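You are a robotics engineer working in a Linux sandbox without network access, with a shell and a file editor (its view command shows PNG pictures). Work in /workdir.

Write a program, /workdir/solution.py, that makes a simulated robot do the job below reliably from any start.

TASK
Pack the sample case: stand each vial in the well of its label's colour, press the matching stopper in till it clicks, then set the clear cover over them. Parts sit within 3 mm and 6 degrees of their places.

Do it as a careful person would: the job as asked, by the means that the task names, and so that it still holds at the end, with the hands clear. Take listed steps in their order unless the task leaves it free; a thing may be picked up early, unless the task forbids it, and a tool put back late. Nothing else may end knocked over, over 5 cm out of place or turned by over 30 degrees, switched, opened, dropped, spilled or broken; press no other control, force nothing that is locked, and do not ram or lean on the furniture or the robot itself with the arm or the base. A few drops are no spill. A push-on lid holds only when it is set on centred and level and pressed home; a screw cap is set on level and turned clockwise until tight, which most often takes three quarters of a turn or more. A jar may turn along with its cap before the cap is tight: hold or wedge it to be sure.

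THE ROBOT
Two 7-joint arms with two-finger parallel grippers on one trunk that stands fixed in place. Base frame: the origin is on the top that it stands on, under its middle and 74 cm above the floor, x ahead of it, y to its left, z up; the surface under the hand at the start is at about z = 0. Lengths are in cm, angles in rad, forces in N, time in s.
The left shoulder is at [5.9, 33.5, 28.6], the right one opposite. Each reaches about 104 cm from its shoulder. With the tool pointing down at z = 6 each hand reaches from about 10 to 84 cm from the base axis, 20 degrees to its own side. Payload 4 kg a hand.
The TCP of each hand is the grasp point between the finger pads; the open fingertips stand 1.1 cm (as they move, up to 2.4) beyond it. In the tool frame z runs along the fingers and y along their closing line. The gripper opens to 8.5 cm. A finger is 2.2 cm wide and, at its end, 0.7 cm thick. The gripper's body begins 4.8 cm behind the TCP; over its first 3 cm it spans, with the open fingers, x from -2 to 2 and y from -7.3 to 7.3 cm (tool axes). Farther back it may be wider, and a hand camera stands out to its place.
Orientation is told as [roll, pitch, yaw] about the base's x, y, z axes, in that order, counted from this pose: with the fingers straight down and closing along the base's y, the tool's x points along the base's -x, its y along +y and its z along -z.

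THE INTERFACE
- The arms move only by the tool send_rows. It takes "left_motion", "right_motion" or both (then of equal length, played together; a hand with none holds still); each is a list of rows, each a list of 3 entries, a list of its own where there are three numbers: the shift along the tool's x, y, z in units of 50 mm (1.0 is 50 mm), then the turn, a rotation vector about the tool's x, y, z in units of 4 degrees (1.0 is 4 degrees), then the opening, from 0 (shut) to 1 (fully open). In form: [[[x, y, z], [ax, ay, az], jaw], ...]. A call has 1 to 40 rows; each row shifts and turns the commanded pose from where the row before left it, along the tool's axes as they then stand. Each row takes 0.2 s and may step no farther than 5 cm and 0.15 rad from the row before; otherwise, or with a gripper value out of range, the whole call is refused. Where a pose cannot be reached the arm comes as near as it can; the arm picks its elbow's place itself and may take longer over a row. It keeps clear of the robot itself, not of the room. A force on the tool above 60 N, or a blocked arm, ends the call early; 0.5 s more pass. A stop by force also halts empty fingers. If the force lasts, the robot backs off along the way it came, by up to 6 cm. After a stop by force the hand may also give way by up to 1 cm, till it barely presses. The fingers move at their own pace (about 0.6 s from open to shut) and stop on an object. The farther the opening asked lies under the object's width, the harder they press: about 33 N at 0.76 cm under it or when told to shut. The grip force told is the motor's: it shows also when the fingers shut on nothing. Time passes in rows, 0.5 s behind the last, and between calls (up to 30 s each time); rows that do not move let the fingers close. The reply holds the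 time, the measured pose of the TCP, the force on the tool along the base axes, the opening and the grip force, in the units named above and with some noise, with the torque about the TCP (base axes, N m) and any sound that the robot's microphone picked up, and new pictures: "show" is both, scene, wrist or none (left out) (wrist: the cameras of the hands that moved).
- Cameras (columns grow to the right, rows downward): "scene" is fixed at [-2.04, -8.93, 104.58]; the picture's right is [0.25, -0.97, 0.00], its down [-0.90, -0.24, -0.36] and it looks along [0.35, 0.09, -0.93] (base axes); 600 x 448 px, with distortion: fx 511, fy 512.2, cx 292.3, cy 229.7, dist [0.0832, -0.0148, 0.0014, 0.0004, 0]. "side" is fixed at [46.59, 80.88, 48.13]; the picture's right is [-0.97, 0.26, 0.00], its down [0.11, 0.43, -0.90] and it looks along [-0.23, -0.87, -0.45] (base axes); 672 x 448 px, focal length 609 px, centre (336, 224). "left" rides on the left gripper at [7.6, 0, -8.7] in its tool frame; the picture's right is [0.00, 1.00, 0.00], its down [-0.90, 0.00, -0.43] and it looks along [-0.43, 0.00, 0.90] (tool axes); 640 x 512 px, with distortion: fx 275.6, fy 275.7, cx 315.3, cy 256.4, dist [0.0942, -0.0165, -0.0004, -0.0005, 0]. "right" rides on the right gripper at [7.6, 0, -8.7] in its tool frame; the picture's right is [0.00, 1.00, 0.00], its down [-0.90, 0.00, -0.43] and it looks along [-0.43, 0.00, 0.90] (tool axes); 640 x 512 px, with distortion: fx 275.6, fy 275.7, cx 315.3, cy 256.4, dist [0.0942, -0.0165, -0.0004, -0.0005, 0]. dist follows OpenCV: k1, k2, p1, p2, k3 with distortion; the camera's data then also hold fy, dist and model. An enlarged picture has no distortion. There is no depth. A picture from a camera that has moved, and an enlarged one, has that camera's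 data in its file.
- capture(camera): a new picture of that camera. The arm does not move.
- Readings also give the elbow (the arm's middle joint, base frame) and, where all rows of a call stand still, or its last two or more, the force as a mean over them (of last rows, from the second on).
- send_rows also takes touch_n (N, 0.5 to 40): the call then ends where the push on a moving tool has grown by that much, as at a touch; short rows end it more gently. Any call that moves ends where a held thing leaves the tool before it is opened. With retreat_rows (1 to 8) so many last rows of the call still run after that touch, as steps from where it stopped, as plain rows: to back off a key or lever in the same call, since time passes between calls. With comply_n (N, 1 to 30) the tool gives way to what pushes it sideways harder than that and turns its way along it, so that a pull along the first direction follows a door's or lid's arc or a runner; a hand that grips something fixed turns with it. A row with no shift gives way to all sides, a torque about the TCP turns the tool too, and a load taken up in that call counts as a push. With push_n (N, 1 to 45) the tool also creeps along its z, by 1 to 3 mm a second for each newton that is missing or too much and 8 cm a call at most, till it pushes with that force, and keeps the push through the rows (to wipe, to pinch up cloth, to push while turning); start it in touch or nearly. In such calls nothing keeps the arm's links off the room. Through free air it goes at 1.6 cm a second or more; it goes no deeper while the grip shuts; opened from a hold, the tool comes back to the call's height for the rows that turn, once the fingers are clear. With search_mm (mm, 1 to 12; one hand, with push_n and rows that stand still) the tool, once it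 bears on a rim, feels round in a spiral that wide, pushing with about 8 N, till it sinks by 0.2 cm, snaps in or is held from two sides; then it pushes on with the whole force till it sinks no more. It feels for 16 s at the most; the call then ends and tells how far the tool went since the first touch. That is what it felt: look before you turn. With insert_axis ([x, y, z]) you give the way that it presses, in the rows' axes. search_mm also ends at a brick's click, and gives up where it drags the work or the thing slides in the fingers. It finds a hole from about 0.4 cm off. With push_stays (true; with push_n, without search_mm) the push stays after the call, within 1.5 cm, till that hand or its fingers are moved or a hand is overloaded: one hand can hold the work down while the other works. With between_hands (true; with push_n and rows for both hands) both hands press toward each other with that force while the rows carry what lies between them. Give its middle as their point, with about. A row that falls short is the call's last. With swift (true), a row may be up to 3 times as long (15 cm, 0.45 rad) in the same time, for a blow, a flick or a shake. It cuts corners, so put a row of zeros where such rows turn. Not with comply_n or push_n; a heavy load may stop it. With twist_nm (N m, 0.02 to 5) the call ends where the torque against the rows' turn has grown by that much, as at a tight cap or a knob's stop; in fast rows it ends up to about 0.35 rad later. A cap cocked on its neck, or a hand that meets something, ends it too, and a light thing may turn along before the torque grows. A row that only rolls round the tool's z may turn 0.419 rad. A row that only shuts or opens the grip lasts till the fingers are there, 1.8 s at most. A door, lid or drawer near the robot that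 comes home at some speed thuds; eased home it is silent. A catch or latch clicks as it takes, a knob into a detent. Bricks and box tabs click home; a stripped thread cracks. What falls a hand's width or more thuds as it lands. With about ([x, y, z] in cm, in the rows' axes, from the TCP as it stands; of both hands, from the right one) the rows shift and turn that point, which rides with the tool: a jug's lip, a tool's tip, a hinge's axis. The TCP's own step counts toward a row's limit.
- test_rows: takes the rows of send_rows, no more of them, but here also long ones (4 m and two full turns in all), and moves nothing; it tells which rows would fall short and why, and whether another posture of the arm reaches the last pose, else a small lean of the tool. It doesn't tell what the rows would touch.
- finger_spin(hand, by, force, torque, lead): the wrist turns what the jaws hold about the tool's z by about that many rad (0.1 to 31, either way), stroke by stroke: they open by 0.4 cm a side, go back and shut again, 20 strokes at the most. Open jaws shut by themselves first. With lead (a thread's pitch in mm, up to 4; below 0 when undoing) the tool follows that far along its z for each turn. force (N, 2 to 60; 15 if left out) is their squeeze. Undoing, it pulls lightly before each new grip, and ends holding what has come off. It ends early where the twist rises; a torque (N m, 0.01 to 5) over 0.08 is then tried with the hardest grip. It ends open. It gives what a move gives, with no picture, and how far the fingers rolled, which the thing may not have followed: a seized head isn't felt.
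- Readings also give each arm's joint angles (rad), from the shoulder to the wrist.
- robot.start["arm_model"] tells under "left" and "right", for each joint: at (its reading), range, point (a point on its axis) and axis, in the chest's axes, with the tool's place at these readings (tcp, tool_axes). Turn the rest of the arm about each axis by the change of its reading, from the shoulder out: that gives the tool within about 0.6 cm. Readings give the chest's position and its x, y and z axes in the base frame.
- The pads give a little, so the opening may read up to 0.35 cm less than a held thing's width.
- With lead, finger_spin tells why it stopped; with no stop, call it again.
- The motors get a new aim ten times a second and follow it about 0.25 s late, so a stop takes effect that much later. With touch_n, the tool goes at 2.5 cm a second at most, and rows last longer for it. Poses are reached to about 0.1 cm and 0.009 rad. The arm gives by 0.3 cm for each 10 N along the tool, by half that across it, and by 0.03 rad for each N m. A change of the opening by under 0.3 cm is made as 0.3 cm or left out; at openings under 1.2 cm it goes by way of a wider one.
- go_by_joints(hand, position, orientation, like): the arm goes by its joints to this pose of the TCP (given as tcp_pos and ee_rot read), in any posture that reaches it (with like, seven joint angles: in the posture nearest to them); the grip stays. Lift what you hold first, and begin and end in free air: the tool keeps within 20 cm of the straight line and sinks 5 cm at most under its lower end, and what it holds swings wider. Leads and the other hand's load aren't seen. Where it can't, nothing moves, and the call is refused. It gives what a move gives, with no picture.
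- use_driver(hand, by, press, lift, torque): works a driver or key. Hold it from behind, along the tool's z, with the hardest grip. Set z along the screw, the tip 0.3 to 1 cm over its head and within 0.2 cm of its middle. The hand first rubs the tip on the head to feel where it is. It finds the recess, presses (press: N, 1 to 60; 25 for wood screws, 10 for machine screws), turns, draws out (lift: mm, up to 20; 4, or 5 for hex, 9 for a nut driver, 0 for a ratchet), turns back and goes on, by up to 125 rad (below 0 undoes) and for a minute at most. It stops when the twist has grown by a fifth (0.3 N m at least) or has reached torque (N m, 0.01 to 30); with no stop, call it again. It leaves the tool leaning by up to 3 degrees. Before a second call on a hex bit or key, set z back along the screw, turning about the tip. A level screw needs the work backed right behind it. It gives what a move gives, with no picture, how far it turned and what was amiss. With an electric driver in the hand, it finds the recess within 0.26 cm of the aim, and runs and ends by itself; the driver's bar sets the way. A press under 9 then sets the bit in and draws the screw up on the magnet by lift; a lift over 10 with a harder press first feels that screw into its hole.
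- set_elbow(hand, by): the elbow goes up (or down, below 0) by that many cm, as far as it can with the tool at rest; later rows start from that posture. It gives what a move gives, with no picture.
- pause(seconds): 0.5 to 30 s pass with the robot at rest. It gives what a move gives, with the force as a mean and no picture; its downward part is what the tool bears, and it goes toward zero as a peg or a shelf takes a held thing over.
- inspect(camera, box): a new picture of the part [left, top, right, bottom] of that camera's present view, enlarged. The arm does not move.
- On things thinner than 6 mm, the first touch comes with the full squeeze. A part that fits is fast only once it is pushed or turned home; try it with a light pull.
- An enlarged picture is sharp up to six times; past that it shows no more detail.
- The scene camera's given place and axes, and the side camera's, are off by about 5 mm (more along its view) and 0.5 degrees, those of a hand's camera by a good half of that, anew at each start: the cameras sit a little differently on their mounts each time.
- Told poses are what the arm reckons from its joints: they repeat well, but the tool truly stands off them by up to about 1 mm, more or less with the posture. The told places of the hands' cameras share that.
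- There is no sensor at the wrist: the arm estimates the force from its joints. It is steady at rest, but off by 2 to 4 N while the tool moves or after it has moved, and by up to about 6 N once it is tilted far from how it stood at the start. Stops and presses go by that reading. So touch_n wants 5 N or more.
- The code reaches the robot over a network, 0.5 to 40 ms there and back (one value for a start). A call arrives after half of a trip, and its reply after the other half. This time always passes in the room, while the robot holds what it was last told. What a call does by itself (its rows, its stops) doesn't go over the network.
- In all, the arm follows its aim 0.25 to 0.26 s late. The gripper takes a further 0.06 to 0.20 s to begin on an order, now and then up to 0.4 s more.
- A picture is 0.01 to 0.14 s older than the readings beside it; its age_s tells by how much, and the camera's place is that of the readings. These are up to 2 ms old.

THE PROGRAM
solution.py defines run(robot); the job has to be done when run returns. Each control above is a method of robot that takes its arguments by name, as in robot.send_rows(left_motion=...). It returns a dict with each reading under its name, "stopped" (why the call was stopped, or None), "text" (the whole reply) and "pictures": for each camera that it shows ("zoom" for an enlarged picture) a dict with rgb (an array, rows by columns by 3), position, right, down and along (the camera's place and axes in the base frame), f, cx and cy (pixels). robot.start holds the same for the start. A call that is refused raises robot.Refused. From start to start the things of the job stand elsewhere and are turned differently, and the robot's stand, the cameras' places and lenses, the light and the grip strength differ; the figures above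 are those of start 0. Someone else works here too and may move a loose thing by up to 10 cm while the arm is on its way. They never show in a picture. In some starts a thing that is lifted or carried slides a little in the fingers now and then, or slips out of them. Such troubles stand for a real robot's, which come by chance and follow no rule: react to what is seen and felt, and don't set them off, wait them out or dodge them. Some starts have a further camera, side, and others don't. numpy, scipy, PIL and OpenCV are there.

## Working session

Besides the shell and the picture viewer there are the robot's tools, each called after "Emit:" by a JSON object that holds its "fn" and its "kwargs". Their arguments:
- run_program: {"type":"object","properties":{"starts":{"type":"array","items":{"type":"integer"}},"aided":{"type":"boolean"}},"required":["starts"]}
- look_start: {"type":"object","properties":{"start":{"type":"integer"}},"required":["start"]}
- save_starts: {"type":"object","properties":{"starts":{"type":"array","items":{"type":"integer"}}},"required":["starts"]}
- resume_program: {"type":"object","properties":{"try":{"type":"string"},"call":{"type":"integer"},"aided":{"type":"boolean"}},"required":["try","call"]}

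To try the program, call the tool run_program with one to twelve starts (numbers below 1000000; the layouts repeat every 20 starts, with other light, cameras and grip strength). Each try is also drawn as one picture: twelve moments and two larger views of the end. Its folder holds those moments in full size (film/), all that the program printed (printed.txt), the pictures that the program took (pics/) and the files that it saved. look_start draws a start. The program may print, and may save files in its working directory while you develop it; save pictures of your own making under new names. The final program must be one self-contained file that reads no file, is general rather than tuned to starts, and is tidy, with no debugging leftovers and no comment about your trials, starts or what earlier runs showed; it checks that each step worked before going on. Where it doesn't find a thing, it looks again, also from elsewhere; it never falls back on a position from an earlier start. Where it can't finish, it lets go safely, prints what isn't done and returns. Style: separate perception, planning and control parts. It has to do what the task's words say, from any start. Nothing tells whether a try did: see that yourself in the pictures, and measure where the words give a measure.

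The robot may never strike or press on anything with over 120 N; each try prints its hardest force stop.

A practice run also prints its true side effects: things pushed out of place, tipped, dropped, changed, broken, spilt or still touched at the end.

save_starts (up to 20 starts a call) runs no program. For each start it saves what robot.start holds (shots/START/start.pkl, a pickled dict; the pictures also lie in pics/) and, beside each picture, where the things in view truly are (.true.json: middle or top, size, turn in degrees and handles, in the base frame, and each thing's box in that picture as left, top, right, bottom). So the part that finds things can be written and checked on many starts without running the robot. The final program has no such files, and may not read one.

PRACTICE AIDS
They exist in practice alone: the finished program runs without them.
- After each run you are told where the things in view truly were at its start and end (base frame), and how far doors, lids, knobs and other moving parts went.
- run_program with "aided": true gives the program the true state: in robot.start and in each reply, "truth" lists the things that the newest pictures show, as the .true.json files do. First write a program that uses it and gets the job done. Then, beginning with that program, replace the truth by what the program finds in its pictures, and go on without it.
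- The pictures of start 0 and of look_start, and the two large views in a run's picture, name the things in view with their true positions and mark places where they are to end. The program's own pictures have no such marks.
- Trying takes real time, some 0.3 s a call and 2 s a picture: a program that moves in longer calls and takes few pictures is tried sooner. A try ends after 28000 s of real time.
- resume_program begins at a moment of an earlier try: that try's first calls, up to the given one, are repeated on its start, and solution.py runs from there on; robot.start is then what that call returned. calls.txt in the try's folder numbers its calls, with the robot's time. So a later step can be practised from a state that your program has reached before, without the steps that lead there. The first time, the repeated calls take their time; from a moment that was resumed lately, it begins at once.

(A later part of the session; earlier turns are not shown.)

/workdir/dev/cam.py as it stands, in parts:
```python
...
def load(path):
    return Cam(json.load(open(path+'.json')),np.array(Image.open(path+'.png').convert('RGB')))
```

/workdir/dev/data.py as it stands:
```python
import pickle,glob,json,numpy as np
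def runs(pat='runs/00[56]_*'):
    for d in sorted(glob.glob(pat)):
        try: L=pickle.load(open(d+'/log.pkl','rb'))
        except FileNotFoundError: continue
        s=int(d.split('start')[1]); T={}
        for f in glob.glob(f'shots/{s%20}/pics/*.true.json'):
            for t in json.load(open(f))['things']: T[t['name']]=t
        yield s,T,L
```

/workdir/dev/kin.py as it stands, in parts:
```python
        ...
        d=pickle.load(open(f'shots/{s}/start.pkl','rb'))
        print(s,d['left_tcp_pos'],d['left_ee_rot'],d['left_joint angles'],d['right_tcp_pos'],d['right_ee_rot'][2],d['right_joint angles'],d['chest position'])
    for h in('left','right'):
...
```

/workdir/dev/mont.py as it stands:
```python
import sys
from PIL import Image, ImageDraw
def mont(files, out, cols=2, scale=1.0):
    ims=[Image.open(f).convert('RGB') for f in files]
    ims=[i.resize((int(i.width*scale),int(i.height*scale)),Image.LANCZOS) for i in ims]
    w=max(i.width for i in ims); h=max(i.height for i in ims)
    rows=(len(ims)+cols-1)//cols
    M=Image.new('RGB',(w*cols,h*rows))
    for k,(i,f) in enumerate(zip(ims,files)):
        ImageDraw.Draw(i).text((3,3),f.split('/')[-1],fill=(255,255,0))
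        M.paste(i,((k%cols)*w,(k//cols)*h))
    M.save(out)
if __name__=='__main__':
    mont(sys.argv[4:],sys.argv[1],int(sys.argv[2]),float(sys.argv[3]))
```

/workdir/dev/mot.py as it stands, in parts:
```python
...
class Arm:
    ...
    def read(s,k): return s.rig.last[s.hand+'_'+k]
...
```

View /workdir/view/a.png

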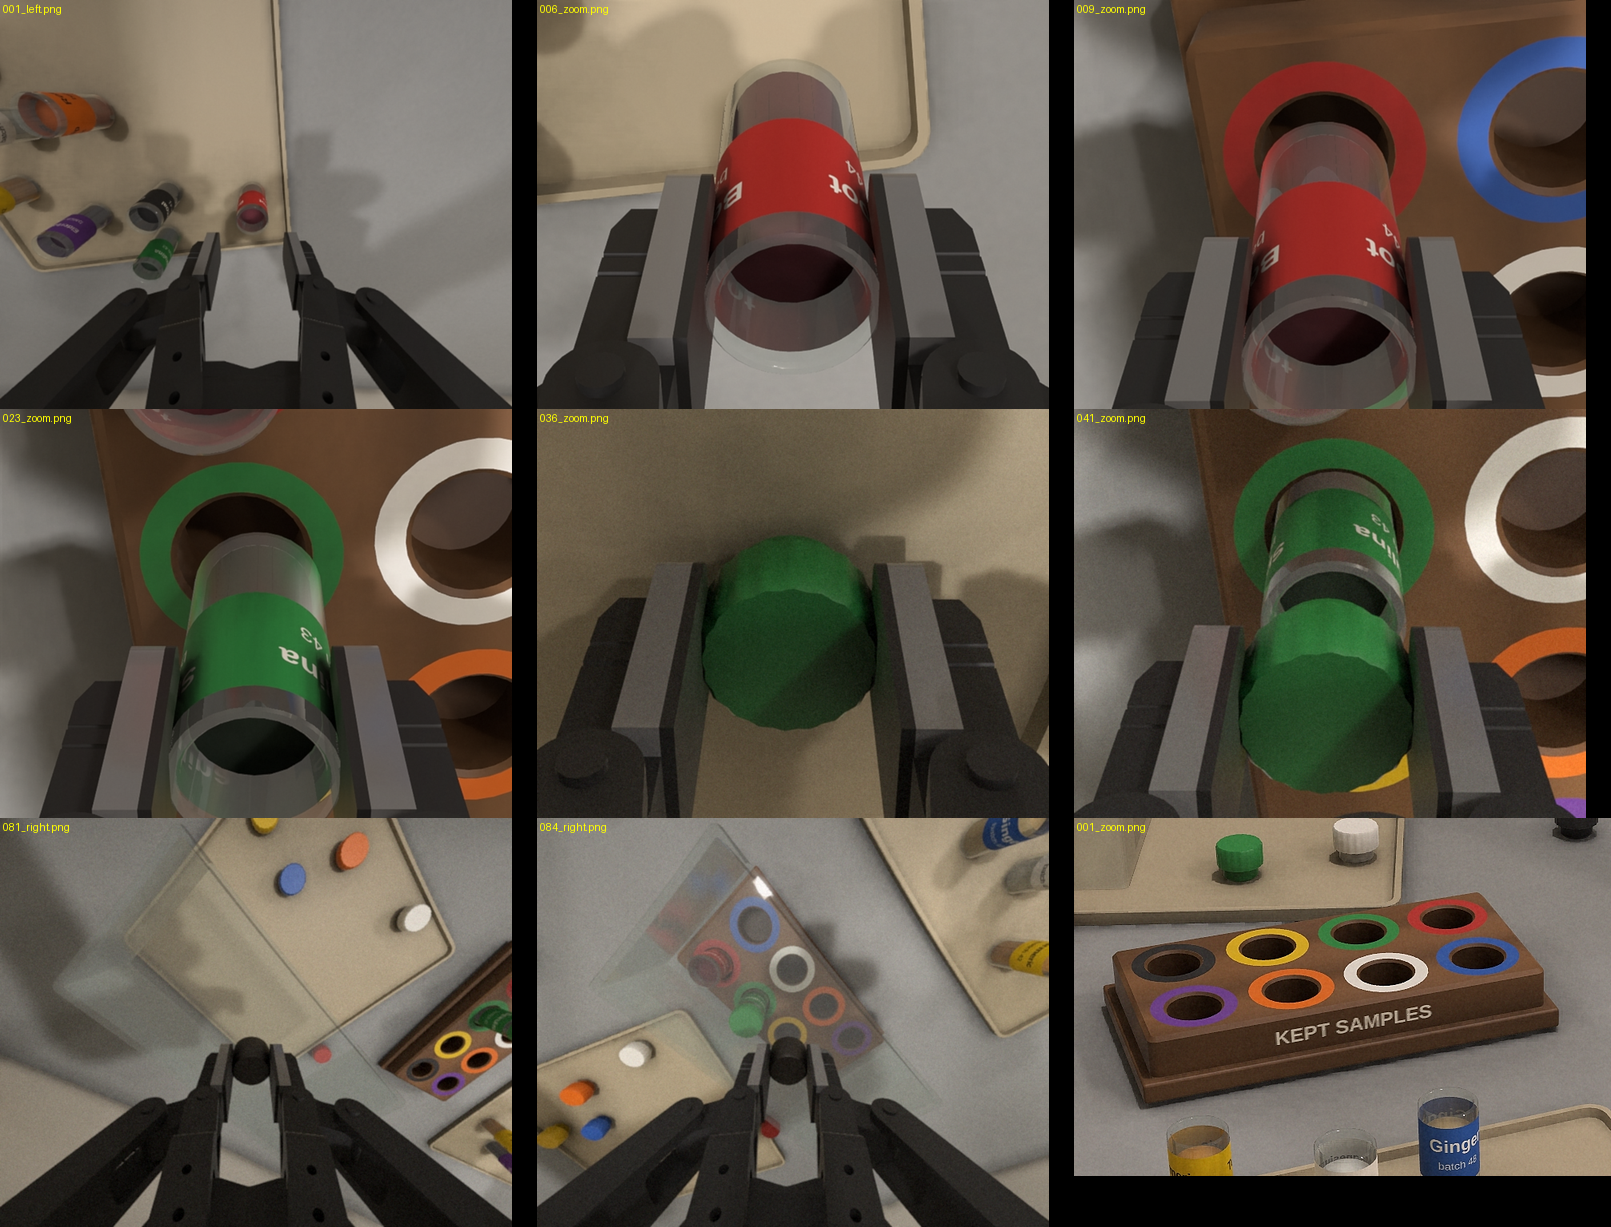

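```bash
mkdir -p /workdir/dev/parts && cd /workdir && cat > dev/parts/00_head.py <<'EOF'
"""Pack the sample case: vials into their wells, stoppers pressed in, the cover on top.

Lengths are in cm, angles in rad, forces in N, all in the robot's base frame unless told otherwise.
The file has five parts: geometry, perception, planning, control and the task itself.
"""
from dataclasses import dataclass, field
from itertools import product

import cv2
import numpy as np
from scipy import ndimage
from scipy.optimize import linear_sum_assignment
from scipy.spatial.transform import Rotation

# ======================================================================================
# Geometry: frames, solids, and the measures of the parts and of the robot
# ======================================================================================

UP = np.array([0.0, 0.0, 1.0])
TOOL_DOWN = np.diag([-1.0, 1.0, -1.0])

TRAY_FLOOR = 0.4
CASE_SIZE = (20.0, 10.4, 3.2)
CASE_LEDGE = 1.2                       # height of the wells' floors and of the cover's seat
WELLS = np.array([[x, y] for x in (6.9, 2.3, -2.3, -6.9) for y in (2.3, -2.3)])
RING_RADII = (1.35, 2.0)
VIAL_RADIUS, VIAL_HEIGHT = 1.2, 5.5
LABEL = (2.6, 4.8)                     # lower and upper edge, above the vial's foot
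PLUG_RADIUS, PLUG_HEIGHT = 1.0, 0.8
HEAD_RADIUS, STOPPER_HEIGHT = 1.3, 2.0
COVER_SIZE = (19.8, 10.2, 7.6)
KNOB_RADIUS, KNOB_TOP = 1.1, 9.2

FULL_OPENING = 8.5
FINGERTIP = 2.4                        # beyond the TCP, at the small openings used here
WRIST = 31.0                           # behind the TCP
CAMERA_SEAT = np.array([7.6, 0.0, -8.7])


def wrap(angle, period=2 * np.pi):
    return (angle + period / 2) % period - period / 2


def unit(vectors):
    return vectors / np.maximum(np.linalg.norm(vectors, axis=-1, keepdims=True), 1e-9)


def heading(yaw):
    return np.array([np.cos(yaw), np.sin(yaw), 0.0])


def turned(yaw, tilt=0.0):
    """Axes that are tilted about y, then turned about the vertical."""
    return Rotation.from_euler("xyz", [0.0, tilt, yaw]).as_matrix()


class Frame:
    """An origin p and axes R (as columns)."""

    def __init__(self, p, R=None):
        self.p = np.array(p, float)
        self.R = np.eye(3) if R is None else R

    def __matmul__(self, other):
        return Frame(self.place(other.p), self.R @ other.R)

    def inverse(self):
        return Frame(-self.p @ self.R, self.R.T)

    def place(self, points):
        return np.asarray(points) @ self.R.T + self.p

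    def local(self, points):
        return (np.asarray(points) - self.p) @ self.R

    @property
    def axis(self):
        return self.R[:, 2]

    @property
    def yaw(self):
        return np.arctan2(-self.R[0, 1], self.R[1, 1])


class Solid:
    """A box, or with round set the cylinder inside it, between two corners given in a frame."""

    def __init__(self, frame, low, high, round=False):
        self.frame = frame @ Frame((np.array(low) + high) / 2)
        self.half = np.abs(np.array(high) - low) / 2
        self.round = round

    def distance(self, points):
        local = np.abs(self.frame.local(points))
        if self.round:
            out = np.stack([np.hypot(local[..., 0], local[..., 1]), local[..., 2]], -1) - self.half[1:]
        else:
            out = local - self.half
        return np.linalg.norm(np.maximum(out, 0), axis=-1) + np.minimum(out.max(-1), 0)

    def skin(self, spacing):
        """Points on the surface, no farther apart than spacing."""
        steps = [np.linspace(-1, 1, int(np.ceil(2 * half / spacing)) + 1) for half in self.half]
        points = np.stack(np.meshgrid(*steps), -1).reshape(-1, 3)
        points = points[np.abs(points).max(1) == 1]
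        if self.round:
            points[:, :2] = unit(points[:, :2]) * np.abs(points[:, :2]).max(1, keepdims=True)
        return self.frame.place(points * self.half)


def cylinder(frame, radius, low, high):
    return Solid(frame, (-radius, -radius, low), (radius, radius, high), round=True)


def block(frame, size):
    return Solid(frame, (-size[0] / 2, -size[1] / 2, 0), (size[0] / 2, size[1] / 2, size[2]))


def part_solids(kind, frame):
    """The bulk of a part whose frame lies in the middle of its underside."""
    if kind == "vial":
        return [cylinder(frame, VIAL_RADIUS, 0, VIAL_HEIGHT)]
    if kind == "stopper":
        return [cylinder(frame, HEAD_RADIUS, PLUG_HEIGHT, STOPPER_HEIGHT),
                cylinder(frame, PLUG_RADIUS, 0, PLUG_HEIGHT)]
    if kind == "cover":
        return [block(frame, COVER_SIZE), cylinder(frame, KNOB_RADIUS, COVER_SIZE[2], KNOB_TOP)]
    return [block(frame, CASE_SIZE)]


def finger_solids(tool, opening):
    """Pads, their backs and the links that carry them."""
    solids = []
    for side in (1, -1):
        inner = side * opening / 2
        solids += [Solid(tool, (-1.1, inner, -1.4), (1.1, inner + side * 0.7, FINGERTIP)),
                   Solid(tool, (-0.7, inner + side * 0.7, -1.6), (0.7, inner + side * 1.45, 1.8)),
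                   Solid(tool, (-1.5, inner, -3.4), (1.5, inner + side * 3.3, -1.5)),
                   Solid(tool, (-1.9, inner, -5.3), (1.9, side * (5.1 + opening / 4), -3.2)),
                   Solid(tool, (-1.9, 0, -10.0), (1.9, side * 7.0, -4.7))]
    return solids


def housing_solids(tool):
    """The hand behind the fingers: body, plug, camera and wrist."""
    return [cylinder(tool, 3.8, -10.0, -4.7), cylinder(tool, 4.6, -WRIST, -10.0),
            Solid(tool, (-5.3, -2.5, -12.0), (-3.0, 2.5, -8.0)),
            Solid(tool, (3.0, -1.9, -11.5), (9.9, 1.9, -7.9)),
            Solid(tool, (3.5, -4.6, -17.0), (8.0, 4.6, -13.0))]


def stand_solids(shoulders):
    """The arms' bases and the scene camera's pole."""
    origin = Frame((0, 0, 0))
    bases = [cylinder(Frame((*xy, 0)), 4.8, 0, 34) for xy in shoulders]
    return bases + [cylinder(origin, 5.2, 0, 9), Solid(origin, (-6, -4.2, 6), (7.2, 4.2, 11)),
                    Solid(origin, (-8, -3, 11), (3.5, 3, 40))]

EOF
cat > dev/parts/10_view.py <<'EOF'

# ======================================================================================
# Perception: parts are found by matching their outlines to a picture's edges
# ======================================================================================

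def sample(image, pixels):
    """The image's values at pixels of shape (..., 2); zero outside of it."""
    flat = np.ascontiguousarray(pixels, np.float32).reshape(-1, 2)
    width = 1024
    padded = np.resize(flat, (len(flat) // width + 1, width, 2))
    values = cv2.remap(image, padded, None, cv2.INTER_LINEAR)
    return values.reshape(-1, *image.shape[2:])[:len(flat)].reshape(pixels.shape[:-1] + image.shape[2:])


class View:
    """One picture without lens distortion, with its camera's frame and its edges."""

    def __init__(self, picture):
        self.K = np.array([[picture["f"], 0, picture["cx"]],
                           [0, picture.get("fy", picture["f"]), picture["cy"]], [0, 0, 1.0]])
        self.camera = Frame(picture["position"], np.array([picture[k] for k in ("right", "down", "along")]).T)
        self.rgb = np.asarray(picture["rgb"], np.float32)
        self.clear = np.ones(self.rgb.shape[:2], np.float32)
        if picture.get("dist") is not None:
            self.rgb, self.clear = (cv2.undistort(image, self.K, np.array(picture["dist"], float))
                                    for image in (self.rgb, self.clear))
        self.clear = cv2.erode((self.clear > 0.99).astype(np.float32), np.ones((5, 5)), borderValue=0)
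        self.white = np.full(3, 200.0)
        self._find_edges()

    def _find_edges(self):
        """Gradients of each colour channel, and the edges' direction as a doubled angle."""
        tone = cv2.GaussianBlur(np.sqrt(self.rgb + 4), (0, 0), 0.7)
        self.gx, self.gy = (cv2.Sobel(tone, cv2.CV_32F, dx, 1 - dx, scale=1 / 8) for dx in (1, 0))
        xx, yy, xy = (self.gx ** 2).sum(2), (self.gy ** 2).sum(2), (self.gx * self.gy).sum(2)
        self.grain = max(float(np.sqrt(np.median(xx + yy))), 0.01)
        field = np.dstack([xx - yy, 2 * xy, xx + yy])
        field = cv2.GaussianBlur(field, (0, 0), 0.6)
        self.grainless = field[..., :2] / (field[..., 2:] + (2.5 * self.grain) ** 2)

    def project(self, points):
        q = self.camera.local(points) @ self.K.T
        return np.where(q[..., 2:] > 1, q[..., :2] / np.maximum(q[..., 2:], 1), -1e3)

    def project_edges(self, points, tangents):
        """Pixels and unit normals of points on curves."""
        pixels = self.project(points)
        step = tangents @ (self.camera.R @ self.K.T)
        along = unit(step[..., :2] - pixels * step[..., 2:])
        return pixels, np.stack([-along[..., 1], along[..., 0]], -1)

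    def on_plane(self, pixels, height):
        rays = np.insert(pixels, 2, 1.0, axis=-1) @ np.linalg.inv(self.K).T @ self.camera.R.T
        return self.camera.p + rays * (height - self.camera.p[2]) / np.minimum(rays[..., 2:], -1e-3)

    def shadow(self, solids, margin=2):
        """Which pixels the solids cover."""
        covered = np.zeros(self.clear.shape, np.uint8)
        for solid in solids:
            q = self.camera.local(solid.skin(max(solid.half.max() / 4, 0.5))) @ self.K.T
            q = q[q[:, 2] > 0.5]
            if len(q) > 2:
                pixels = np.clip(q[:, :2] / q[:, 2:], -2e4, 2e4)
                cv2.fillConvexPoly(covered, cv2.convexHull(np.round(pixels).astype(np.int32)), 1)
        return cv2.dilate(covered, np.ones((2 * margin + 1, 2 * margin + 1), np.uint8)) > 0

    def without(self, solids, margin=2):
        """The same view with what the solids cover blanked."""
        view = object.__new__(View)
        view.__dict__.update(self.__dict__)
        view.clear = self.clear * ~self.shadow(solids, margin)
        return view

    def sees(self, points):
        return sample(self.clear, self.project(points)) > 0.5

    def match(self, points, tangents):
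        """How well edges run along each outline (-1 to 1), and the share of it that is in sight."""
        pixels, normals = self.project_edges(points, tangents)
        found = sample(np.dstack([self.grainless * self.clear[..., None], self.clear]), pixels)
        nx, ny = normals[..., 0], normals[..., 1]
        agreement = found[..., 0] * (nx * nx - ny * ny) + found[..., 1] * 2 * nx * ny
        share = found[..., 2].mean(-1)
        return agreement.mean(-1) / np.maximum(share, 0.75), share

    def nearest_edges(self, pixels, normals, reach):
        """For each pixel, the distance along its normal to the best edge within reach, and a weight."""
        offsets = np.linspace(-reach, reach, 2 * int(max(2 * reach, 4)) + 1)
        line = pixels[:, None] + offsets[:, None] * normals[:, None]
        gx, gy = sample(self.gx, line), sample(self.gy, line)
        nx, ny = normals[:, 0, None, None], normals[:, 1, None, None]
        across = np.linalg.norm(gx * nx + gy * ny, axis=-1)
        along = np.linalg.norm(gy * nx - gx * ny, axis=-1)
        left, middle, right = across[:, :-2], across[:, 1:-1], across[:, 2:]
        peaks = (middle >= left) & (middle > right) & (middle > 1.5 * along[:, 1:-1])
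        peaks &= sample(self.clear, line[:, 1:-1]) > 0.99
        best = np.argmax(peaks * np.sqrt(middle) * np.exp(-(offsets[1:-1] / reach) ** 2), axis=1)
        left, middle, right, found = (a[np.arange(len(best)), best] for a in (left, middle, right, peaks))
        between = 0.5 * (left - right) / np.minimum(left - 2 * middle + right, -1e-9)
        distance = offsets[best + 1] + found * between * (offsets[1] - offsets[0])
        return distance, found * middle ** 2 / (middle ** 2 + (3 * self.grain) ** 2)

    def colour(self, points):
        """The typical colour at the points that are in sight, as a share of white."""
        seen = self.sees(points)
        if seen.mean() < 0.3:
            return None
        return np.median(sample(self.rgb, self.project(points[seen])), axis=0) / self.white


def fit(outlines, start, spread, reaches=(4.0, 2.5, 1.5)):
    """Move parameters till the outlines lie on edges.

    outlines(parameters) lists (view, points, tangents); spread tells how far each parameter
    is expected to lie from its start; reaches are the pixel distances searched, round by round.
    """
    start, spread = np.array(start, float), np.array(spread, float)

    def pixels_at(scaled):
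        return np.concatenate([view.project(points) for view, points, _ in outlines(start + scaled * spread)])

    scaled, nudges = np.zeros(len(start)), np.eye(len(start))
    for reach in np.repeat(reaches, 2):
        found = []
        for view, points, tangents in outlines(start + scaled * spread):
            pixels, normals = view.project_edges(points, tangents)
            found.append((pixels, normals, *view.nearest_edges(pixels, normals, reach)))
        pixels, normals, miss, trust = (np.concatenate(column) for column in zip(*found))
        slope = np.stack([((pixels_at(scaled + 0.01 * n) - pixels) * normals).sum(1) / 0.01 for n in nudges], 1)
        step = np.zeros(len(start))
        for _ in range(4):
            weight = trust / (1 + ((miss - slope @ step) / (reach / 3)) ** 2) ** 2 / (reach / 1.5) ** 2
            step = np.linalg.solve(slope.T @ (slope * weight[:, None]) + nudges, slope.T @ (weight * miss) - scaled)
        scaled += step
    return start + scaled * spread


def circle(centres, radius, u, v, angles):
    """Points and tangents at these angles of circles in the planes of u and v."""
    cos, sin = np.cos(angles)[..., None], np.sin(angles)[..., None]
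    u, v = u[..., None, :], v[..., None, :]
    points = centres[..., None, :] + radius * (cos * u + sin * v)
    return points, np.broadcast_to(cos * v - sin * u, points.shape)


def joined(curves):
    return tuple(np.concatenate(column, axis=-2) for column in zip(*curves))


def full_turn(count):
    return (np.arange(count) + 0.5) * 2 * np.pi / count


def level_circles(centres, radii, count):
    return joined([circle(centres, radius, *np.eye(3)[:2], full_turn(count)) for radius in radii])


def ground_grid(view, height, spacing, reach):
    """A grid at this height under the camera, and which of its points are in sight and within reach."""
    steps = np.arange(-reach, reach, spacing)
    x, y = np.meshgrid(view.camera.p[0] + steps, view.camera.p[1] + steps, indexing="ij")
    grid = np.dstack([x, y, np.full(x.shape, height)])
    return grid, view.sees(grid) & (np.hypot(steps[:, None], steps) < reach)


def match_many(view, outline, places):
    """The match of outline(places), worked out in portions."""
    portions = np.array_split(places, len(places) // 4000 + 1)
    return np.concatenate([view.match(*outline(portion))[0] for portion in portions if len(portion)] + [[]])


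# -------------------------------------------------------------------------------------- the case

def case_frame(x, y, yaw):
    return Frame((x, y, 0), turned(yaw))


def well_centres(case, height=CASE_SIZE[2]):
    return case.place(np.insert(WELLS, 2, height, axis=1))


def case_outline(case, radii=RING_RADII[1:]):
    return tuple(a.reshape(-1, 3) for a in level_circles(well_centres(case), radii, 32))


def case_match(view, case):
    return view.match(*case_outline(case))[0]


def refine_case(views, case, reaches=(4.0, 2.5, 1.5)):
    return case_frame(*fit(lambda q: [(view, *case_outline(case_frame(*q))) for view in views],
                           (*case.p[:2], case.yaw), (1.0, 1.0, 0.1), reaches))


def search_case(view, reach):
    """The best place for the grid of rings within reach of the camera."""
    spacing = 0.25
    grid, seen = ground_grid(view, CASE_SIZE[2], spacing, reach)
    rings = np.zeros(seen.shape, np.float32)
    rings[seen] = match_many(view, lambda centres: level_circles(centres, RING_RADII, 12), grid[seen])
    rings = cv2.GaussianBlur(np.maximum(rings, 0) ** 2, (0, 0), 0.7)
    best = (-1.0, None)
    for yaw in np.arange(0, np.pi, 0.03):
        shifts = np.round(WELLS @ turned(yaw)[:2, :2].T / spacing).astype(int)
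        total = sum(np.roll(rings, -shift, axis=(0, 1)) for shift in shifts)
        if total.max() > best[0]:
            best = (total.max(), case_frame(*grid.reshape(-1, 3)[total.argmax(), :2], yaw))
    return refine_case([view], best[1])


def ring_colours(view, case):
    return [view.colour(level_circles(centre, (1.55, 1.8), 16)[0]) for centre in well_centres(case)]


def mount_error(numbers):
    """A camera's true frame in its told frame, from a shift and a rotation vector."""
    return Frame(numbers[:3], Rotation.from_rotvec(numbers[3:]).as_matrix())


def calibrate(views, case):
    """Find the hand camera's mount error and the case together, from views of the case."""
    def outlines(q):
        points, tangents = case_outline(case_frame(*q[:3]))
        undo = [view.camera @ (view.camera @ mount_error(q[3:])).inverse() for view in views]
        return [(view, frame.place(points), tangents @ frame.R.T) for view, frame in zip(views, undo)]

    spread = (1.0, 1.0, 0.1) + (0.1,) * 3 + (0.002,) * 3
    found = fit(outlines, (*case.p[:2], case.yaw) + (0,) * 6, spread, (10.0, 6.0, 4.0, 2.5, 1.5))
    return mount_error(found[3:]), case_frame(*found[:3])

EOF
cat > dev/lib.py <<'EOF'
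import glob,os,sys
_d=os.path.dirname(os.path.abspath(__file__))
for _f in sorted(glob.glob(_d+'/parts/*.py')):
    exec(compile(open(_f).read(),_f,'exec'))
np.set_printoptions(precision=3,suppress=True,linewidth=170)
def tool_of(r,h): return Frame(r[h+'_tcp_pos'],Rotation.from_euler('xyz',r[h+'_ee_rot']).as_matrix()@TOOL_DOWN)
def save(name,rgb,scale=1): cv2.imwrite('/workdir/view/'+name,cv2.resize(np.clip(rgb,0,255).astype(np.uint8)[...,::-1],None,fx=scale,fy=scale,interpolation=cv2.INTER_CUBIC))
def dots(img,px,col,scale=1,r=1):
    for p in np.reshape(px,(-1,2)):
        if np.abs(p).max()<5000: cv2.circle(img,(int(round(((p[0]+.5)*scale-.5)*16)),int(round(((p[1]+.5)*scale-.5)*16))),int(16*r),col,-1,cv2.LINE_AA,4)
def big(v,scale=2,gain=1.3): return cv2.resize(np.clip(v.rgb*gain,0,255).astype(np.uint8),None,fx=scale,fy=scale,interpolation=cv2.INTER_CUBIC)
EOF
cat > dev/t_case.py <<'EOF'
from lib import *
import pickle,json,time
for s in range(20):
    d=pickle.load(open(f'shots/{s}/start.pkl','rb'))
    T={t['name']:t for f in glob.glob(f'shots/{s}/pics/*.true.json') for t in json.load(open(f))['things']}
    t0=time.time(); v=View(d['pictures']['scene']); c=search_case(v,70)
    t=T['sample case']; print(s,(c.p[:2]-t['centre'][:2]).round(2),round(np.degrees(wrap(c.yaw-np.radians(t['yaw']),np.pi)),1),round(float(case_match(v,c)),2),round(v.grain,3),round(time.time()-t0,1))
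EOF
python3 dev/t_case.py
```

```text
0 [-0.22  0.48] -0.1 0.92 0.087 0.4
1 [ 0.53 -0.07] 0.5 0.91 0.092 0.4
2 [0.18 0.47] -0.5 0.92 0.091 0.4
3 [-0.21  0.22] -0.6 0.93 0.08 0.4
4 [0.1  1.19] -0.4 0.94 0.081 0.3
5 [-0.4   0.55] -0.2 0.92 0.085 0.4
6 [0.25 0.02] -0.0 0.92 0.079 0.5
7 [0.64 0.33] 0.2 0.89 0.102 0.3
8 [1.29 1.08] 0.4 0.93 0.077 0.3
9 [-0.35  0.54] -1.1 0.89 0.099 0.4
10 [0.59 0.52] 0.4 0.88 0.111 0.3
11 [0.56 0.12] 0.0 0.88 0.114 0.3
12 [-0.29  0.55] 1.2 0.89 0.086 0.5
13 [0.77 0.1 ] 1.0 0.93 0.074 0.4
14 [0.57 0.31] 0.6 0.91 0.086 0.4
15 [ 0.07 -0.31] 0.0 0.9 0.095 0.5
16 [0.57 0.32] -0.3 0.92 0.083 0.3
17 [ 0.84 -0.09] 0.2 0.93 0.078 0.4
18 [-0.3  -0.25] 0.2 0.9 0.095 0.4
19 [ 0.87 -0.61] -0.4 0.94 0.077 0.4
```

```bash
cd /workdir && cat > dev/prep.py <<'EOF'
"""calibrate datasets, cache mounts"""
from lib import *
from data import runs
import pickle,time
def hand_view(r,h,mount=None,white=None):
    v=View(r['pictures'][h])
    if mount is not None: v.camera=v.camera@mount
    if white is not None: v.white=white
    t=tool_of(r,h); return v.without(finger_solids(t,r[h+'_opening'])+stand_solids([(6,33),(6,-33)]))
def cached():
    M=pickle.load(open('dev/mounts.pkl','rb'))
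    for s,T,L in runs():
        yield s,T,[(tag,h,r,hand_view(r,h,Frame(*M[s,h][:2]),M[s,h][2])) for tag,h,r in L if h!='scene']
if __name__=='__main__':
  M={}
  for s,T,L in runs():
    t=T['sample case']
    for h in('left','right'):
        V=[hand_view(r,h) for tag,hh,r in L if tag=='calib' and hh==h]
        c=search_case(V[0],30); t0=time.time()
        m,c=calibrate(V,c)
        for v in V: v.camera=v.camera@m
        each=[refine_case([v],c) for v in V]
        cols=np.array([ring_colours(v,c) for v in V])*200
        w=np.median(cols,0); w=w[w.sum(1).argmax()]
        M[s,h]=(m.p,m.R,w)
        print(s,h,m.p.round(2),np.degrees(Rotation.from_matrix(m.R).as_rotvec()).round(2),'err',(c.p[:2]-t['centre'][:2]).round(2),round(np.degrees(wrap(c.yaw-np.radians(t['yaw']),np.pi)),1),[round(float(case_match(v,c)),2) for v in V],'each',np.abs([e.p-c.p for e in each]).max().round(3),np.degrees(np.abs([e.yaw-c.yaw for e in each]).max()).round(2),w.round(),round(V[0].grain,3),round(time.time()-t0,1))
  pickle.dump(M,open('dev/mounts.pkl','wb'))
EOF
python3 dev/prep.py
```

```text
12 left [-0.    0.03  0.16] [-0.02 -0.01  0.  ] err [-0.06 -0.48] 0.5 [0.88, 0.5, 0.43] each 0.216 0.58 [101.  78.  49.] 0.097 0.1
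12 right [-0.09 -0.1   0.43] [-0.01 -0.04 -0.01] err [-0.14 -0.37] 0.2 [0.96, 0.65, 0.53] each 0.169 0.38 [100.  88.  73.] 0.051 0.1
2 left [ 0.05  0.1  -0.05] [-0.07 -0.01 -0.01] err [0.04 0.46] -0.2 [0.93, 0.56, 0.47] each 0.125 0.03 [108.  94.  83.] 0.079 0.1
2 right [ 0.06 -0.15  0.2 ] [-0.14  0.07  0.03] err [0.01 0.18] -0.1 [0.95, 0.96, 0.94] each 0.019 0.05 [164. 160. 146.] 0.065 0.1
21 left [-0.16 -0.08  0.04] [-0.21 -0.09 -0.02] err [-0.09  0.2 ] 0.3 [0.97, 0.96, 0.96] each 0.075 0.1 [144. 137. 123.] 0.05 0.1
21 right [ 0.06  0.01 -0.35] [0.04 0.04 0.01] err [ 0.43 -0.21] 0.2 [0.95, 0.52, 0.33] each 0.165 0.57 [93. 73. 44.] 0.067 0.1
23 left [ 0.13 -0.05 -0.03] [0.13 0.14 0.04] err [-0.07  0.09] -0.2 [0.94, 0.93, 0.93] each 0.008 0.02 [155. 144. 130.] 0.074 0.1
23 right [ 0.01  0.05 -0.67] [ 0.   -0.02 -0.  ] err [-0.06  0.12] -0.0 [0.94, 0.96, 0.93] each 0.044 0.11 [179. 170. 158.] 0.06 0.1
26 left [ 0.09  0.15 -0.35] [-0.14 -0.   -0.  ] err [-0.06  0.07] 0.0 [0.93, 0.92, 0.91] each 0.017 0.02 [155. 147. 137.] 0.08 0.1
26 right [-0.09 -0.09  0.15] [ 0.03 -0.02 -0.  ] err [-0.34 -0.03] 0.0 [0.95, 0.67, 0.46] each 0.184 0.69 [125. 129.  82.] 0.058 0.1
27 left [-0.13  0.04  0.11] [-0.19 -0.03 -0.01] err [ 0.07 -0.06] -0.1 [0.93, 0.92, 0.91] each 0.014 0.02 [183. 173. 154.] 0.093 0.1
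27 right [ 0.01 -0.14  0.31] [0.02 0.02 0.01] err [-0.24 -0.17] -0.2 [0.94, 0.63, 0.48] each 0.193 0.29 [132. 113.  96.] 0.07 0.1
29 left [ 0.06 -0.15  0.57] [-0.16  0.15  0.05] err [-0.03 -0.06] 0.3 [0.92, 0.93, 0.92] each 0.027 0.03 [193. 183. 168.] 0.092 0.1
29 right [-0.03  0.08  0.04] [-0.    0.05  0.01] err [ 0.   -0.03] -0.4 [0.94, 0.93, 0.92] each 0.009 0.03 [244. 226. 206.] 0.083 0.1
34 left [-0.11  0.02 -0.02] [-0.03 -0.04 -0.01] err [ 0.26 -0.27] 0.4 [0.94, 0.59, 0.5] each 0.455 0.06 [181. 176. 155.] 0.082 0.1
34 right [ 0.    0.32 -0.36] [-0.11 -0.06 -0.02] err [0.1 0.1] 0.1 [0.96, 0.95, 0.95] each 0.003 0.05 [194. 185. 164.] 0.062 0.1
36 left [ 0.04  0.07 -0.06] [-0.03  0.01 -0.  ] err [0.25 0.2 ] -0.1 [0.91, 0.53, 0.43] each 0.203 0.09 [104.  87.  71.] 0.1 0.1
36 right [ 0.21 -0.2   0.72] [-0.08 -0.09 -0.03] err [-0.1   0.18] 0.2 [0.96, 0.95, 0.94] each 0.018 0.02 [205. 194. 180.] 0.064 0.1
38 left [0.22 0.01 0.17] [-0.17 -0.05 -0.01] err [-0.01 -0.04] 0.6 [0.91, 0.91, 0.89] each 0.03 0.17 [144. 140. 136.] 0.09 0.1
38 right [-0.04  0.19 -0.39] [-0.04 -0.04 -0.01] err [ 0.03 -0.4 ] -0.4 [0.92, 0.55, 0.41] each 0.207 0.32 [124. 101.  91.] 0.085 0.1
```

```bash
cd /workdir && python3 - <<'EOF'
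p='dev/parts/10_view.py'
s=open(p).read()
i=s.index('def calibrate(views, case):')
s=s[:i]+'''def calibrate(views, cases):
    """Find a hand camera's mount error and the case together, from where each view puts the case."""
    def as_told(view, q):
        return view.camera @ (view.camera @ mount_error(q[3:])).inverse()

    def misses(q):
        return np.concatenate([q[3:] / spread[3:]] + [
            np.ravel(view.project(as_told(view, q).place(well_centres(case_frame(*q[:3]))))
                     - view.project(well_centres(case))) for view, case in zip(views, cases)])

    def outlines(q):
        points, tangents = case_outline(case_frame(*q[:3]))
        return [(view, as_told(view, q).place(points), tangents) for view in views]

    spread = np.array((1.0, 1.0, 0.1) + (0.3,) * 3 + (0.005,) * 3)
    rough = least_squares(misses, (*cases[0].p[:2], cases[0].yaw) + (0,) * 6).x
    found = fit(outlines, rough, spread, (4.0, 3.0, 2.0, 1.5))
    return mount_error(found[3:]), case_frame(*found[:3])

'''
s=s.replace('''def search_case(view, reach):
    """The best place for the grid of rings within reach of the camera."""''','''def search_case(view, reach, yaw_near=0.0):
    """The best place for the grid of rings within reach of the camera."""''').replace("for yaw in np.arange(0, np.pi, 0.03):","for yaw in yaw_near + np.arange(-np.pi / 2, np.pi / 2, 0.03):")
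open(p,'w').write(s)
p='dev/parts/00_head.py'
s=open(p).read().replace("import linear_sum_assignment","import least_squares, linear_sum_assignment")
open(p,'w').write(s)
p='dev/prep.py'
s=open(p).read().replace("m,c=calibrate(V,c)","m,c=calibrate(V,[search_case(v,30,c.yaw) for v in V])")
open(p,'w').write(s)
EOF
python3 dev/prep.py
```

```text
12 left [ 0.26 -0.03  0.2 ] [-0.3   0.38  0.01] err [ 0.05 -0.09] 0.6 [0.88, 0.87, 0.86] each 0.015 0.03 [122. 115. 105.] 0.097 0.3
12 right [ 0.29 -0.13  0.53] [-0.4  -0.21  0.01] err [ 0.05 -0.07] 0.1 [0.96, 0.97, 0.95] each 0.008 0.03 [192. 158.  59.] 0.051 0.3
2 left [-0.21  0.01 -0.07] [-0.29 -0.33 -0.08] err [0.03 0.07] -0.3 [0.93, 0.93, 0.91] each 0.003 0.05 [166. 165. 159.] 0.079 0.3
2 right [ 0.06 -0.22  0.19] [-0.32  0.07  0.06] err [0.02 0.17] -0.1 [0.95, 0.96, 0.94] each 0.006 0.05 [164. 161. 147.] 0.065 0.3
21 left [-0.17 -0.3   0.01] [-0.8  -0.08 -0.06] err [-0.09  0.2 ] 0.3 [0.97, 0.97, 0.96] each 0.017 0.03 [144. 137. 123.] 0.05 0.3
21 right [ 0.2  -0.61 -0.62] [-0.2  -0.03  0.01] err [-0.1   0.07] 0.2 [0.95, 0.95, 0.94] each 0.009 0.03 [163. 153. 140.] 0.067 0.3
23 left [ 0.11 -0.02 -0.03] [0.21 0.2  0.07] err [-0.07  0.09] -0.2 [0.94, 0.93, 0.93] each 0.002 0.02 [154. 144. 130.] 0.074 0.3
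23 right [ 0.07 -0.   -0.97] [-0.26 -0.18  0.06] err [-0.07  0.12] -0.1 [0.96, 0.96, 0.95] each 0.007 0.07 [179. 170. 158.] 0.06 0.3
26 left [ 0.11  0.12 -0.38] [-0.25 -0.03 -0.03] err [-0.06  0.07] 0.0 [0.93, 0.92, 0.91] each 0.009 0.03 [155. 146. 136.] 0.08 0.3
26 right [0.13 0.2  0.33] [ 0.01 -0.07 -0.02] err [0.02 0.12] 0.0 [0.95, 0.96, 0.94] each 0.003 0.02 [142. 168. 178.] 0.058 0.3
27 left [-0.13 -0.02  0.1 ] [-0.33 -0.03  0.02] err [ 0.07 -0.06] -0.1 [0.93, 0.92, 0.91] each 0.006 0.01 [183. 173. 154.] 0.093 0.3
27 right [0.22 0.11 0.5 ] [-0.07  0.01 -0.01] err [ 0.12 -0.02] -0.1 [0.94, 0.94, 0.93] each 0.003 0.05 [167. 156. 138.] 0.07 0.3
29 left [ 0.01 -0.23  0.58] [-0.36  0.27  0.07] err [-0.03 -0.06] 0.3 [0.92, 0.94, 0.92] each 0.013 0.04 [193. 183. 168.] 0.092 0.3
29 right [-0.06  0.09  0.04] [0.04 0.13 0.02] err [ 0.   -0.03] -0.3 [0.94, 0.93, 0.92] each 0.003 0.03 [244. 226. 206.] 0.083 0.3
34 left [ 0.2  -0.17 -0.13] [-0.09 -0.09 -0.01] err [0.07 0.02] 0.4 [0.94, 0.93, 0.91] each 0.006 0.04 [181. 176. 158.] 0.082 0.3
34 right [ 0.02  0.33 -0.37] [-0.1  -0.1  -0.05] err [0.1 0.1] 0.2 [0.96, 0.95, 0.95] each 0.003 0.05 [194. 185. 164.] 0.062 0.3
36 left [ 0.07 -0.25 -0.23] [-0.01 -0.21 -0.04] err [-0.12  0.14] -0.1 [0.91, 0.91, 0.89] each 0.005 0.02 [158. 153. 142.] 0.1 0.3
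36 right [ 0.31 -0.28  0.73] [-0.25 -0.32 -0.07] err [-0.1   0.18] 0.1 [0.96, 0.95, 0.94] each 0.005 0.02 [205. 193. 179.] 0.064 0.3
38 left [ 0.31 -0.07  0.16] [-0.38 -0.29  0.01] err [-0.01 -0.04] 0.5 [0.91, 0.92, 0.89] each 0.012 0.16 [144. 140. 137.] 0.09 0.3
38 right [ 0.25  0.26 -0.48] [0.4  0.23 0.02] err [0.01 0.01] -0.3 [0.93, 0.92, 0.92] each 0.013 0.06 [210. 207. 208.] 0.085 0.3
```

```bash
cd /workdir && sed -i 's/w=w\[w.sum(1).argmax()\]/w=w[w.min(1).argmax()]/' dev/prep.py && python3 dev/prep.py >/dev/null && cat > dev/t_geo.py <<'EOF'
from prep import *
# unroll a vial: sample front-facing surface as function of height
tiles=[];rows=[]
for s,T,L in cached():
    for tag,h,r,v in L:
        if not tag.startswith('hover') or 'vial' not in tag: continue
        for n,t in T.items():
            if 'vial' not in n: continue
            c=np.array([*t['centre'][:2],0.4]); px=v.project(c+[0,0,3])
            if not v.sees(np.array([c,c+[0,0,5.5]])).all(): continue
            d=np.linalg.norm(v.camera.p-c)
            if d>24: continue
            # virtual camera crop
            z=unit(c+[0,0,3]-v.camera.p); x=unit(np.cross(z,UP)); y=np.cross(z,x)
            g=np.linspace(-3.6,3.6,160); A,B=np.meshgrid(g[25:-25],g)
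            P=c+[0,0,3]+A[...,None]*x+B[...,None]*y
            im=np.clip(sample(v.rgb,v.project(P))/v.white*190,0,255)
            tiles.append((n,im,np.degrees(np.arccos(-z[2]))))
print(len(tiles))
out=[]
for col in 'red orange yellow green blue purple white black'.split():
    t=sorted([x for x in tiles if x[0].startswith(col)],key=lambda x:x[2])
    t=[t[i] for i in np.linspace(0,len(t)-1,min(7,len(t))).astype(int)]
    ims=[cv2.putText(np.ascontiguousarray(x[1]).astype(np.uint8),str(int(x[2])),(2,12),0,0.45,(255,255,0)) for x in t]+[np.zeros((160,110,3),np.uint8)]*(7-len(t))
    out.append(np.hstack(ims))
save('a.png',np.hstack([np.vstack(out[:4]),np.vstack(out[4:])]))
EOF
python3 dev/t_geo.py
```

```text
73
```

View /workdir/view/a.png

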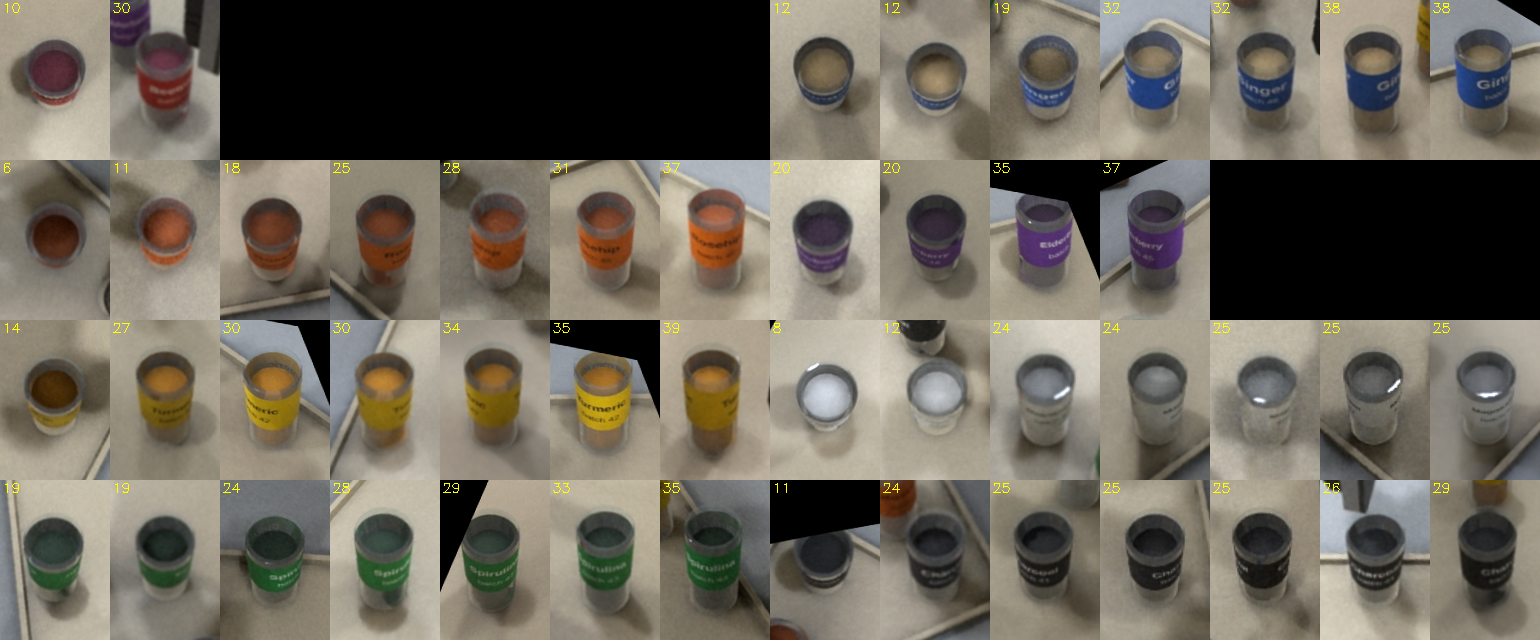

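```bash
cd /workdir && cat > dev/t_geo2.py <<'EOF'
from prep import *
import pickle
# zoomed in-hand vial pictures: profile of edge energy over (radius,height), front and back arcs
hs=np.arange(-0.4,6.0,0.04); rs=np.arange(0.7,1.6,0.02)
def maps(v,c):
    u=v.camera.p-c; u[2]=0; d=np.linalg.norm(u); u/=d; w=np.cross(UP,u)
    out=[]
    for ang in (np.linspace(-1.25,1.25,15),np.pi+np.linspace(-1.6,1.6,15)):
        M=np.zeros((len(hs),len(rs)))
        for j,r in enumerate(rs):
            M[:,j]=v.match(*circle(c+hs[:,None]*UP,r,u,w,ang))[0]
        out.append(M)
    return np.hstack(out)
acc={'vial':[], 'stopper':[]}
for s,T,L in cached():
    for tag,h,r,v in L:
        for n,t in T.items():
            k=n.split()[-1]
            if k not in acc: continue
            c=np.array([*t['centre'][:2],t['foot_top_z'][0]])
            if not v.sees(np.array([c,c+[0,0,t['size'][2]]])).all(): continue
            e=v.camera.p-c-[0,0,2]; d=np.linalg.norm(e)
            if d>26 or np.degrees(np.arccos(e[2]/d))<20: continue
            acc[k].append(maps(v,c))
ims=[]
for k in acc:
    M=np.mean(acc[k],0); print(k,len(acc[k]))
    for name,m in (('front',M[:,:len(rs)]),('back',M[:,len(rs):])):
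        for r in ((1.0,1.2) if k=='vial' else (1.0,1.3)):
            p=m[:,np.abs(rs-r).argmin()]
            print(name,r,[(round(hs[i],2),round(p[i],2)) for i in range(1,len(hs)-1) if p[i]>p[i-1] and p[i]>=p[i+1] and p[i]>0.25])
    ims.append(cv2.applyColorMap(np.clip(M[::-1]*255,0,255).astype(np.uint8),cv2.COLORMAP_JET)[...,::-1])
save('a.png',np.hstack(ims),4)
EOF
python3 dev/t_geo2.py 2>&1 | sed 's/np.float64//g'
```

```text
vial 72
front 1.0 [((2.04), (0.71)), ((3.52), (0.41)), ((4.12), (0.47)), ((4.68), (0.67)), ((5.4), (0.58))]
front 1.2 [((-0.12), (0.54)), ((2.44), (0.73)), ((3.8), (0.45)), ((4.32), (0.48)), ((4.96), (0.7)), ((5.68), (0.56))]
back 1.0 [((4.16), (0.47)), ((5.24), (0.76))]
back 1.2 [((3.88), (0.45)), ((5.0), (0.83))]
stopper 31
front 1.0 [((-0.36), (0.77)), ((1.6), (0.67))]
front 1.3 [((-0.04), (0.81)), ((0.84), (0.62)), ((2.04), (0.67))]
back 1.0 [((2.16), (0.68))]
back 1.3 [((1.76), (0.8))]
```

```bash
cd /workdir && d=runs/002_start0/pics; python3 dev/mont.py view/a.png 2 1.15 $d/002_zoom.png $d/003_zoom.png runs/003_start0/pics/042_zoom.png runs/003_start0/pics/089_zoom.png; cat runs/003_start0/pics/006_zoom.json; cat runs/003_start0/pics/004_left.json
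```

```text
{"position": [34.64, 32.23, 22.67], "right": [-0.0071, 1.0, -0.0018], "down": [0.9018, 0.0073, 0.4321], "along": [0.4321, 0.0015, -0.9018], "f": 1111.0, "cx": 320.9, "cy": 86.9, "age_s": 0.041}{"position": [34.64, 32.23, 22.67], "right": [-0.0071, 1.0, -0.0018], "down": [0.9018, 0.0072, 0.4322], "along": [0.4322, 0.0015, -0.9018], "f": 275.6, "cx": 315.3, "cy": 256.4, "fy": 275.7, "dist": [0.0942, -0.0165, -0.0004, -0.0005, 0], "model": "radial", "age_s": 0.055}
```

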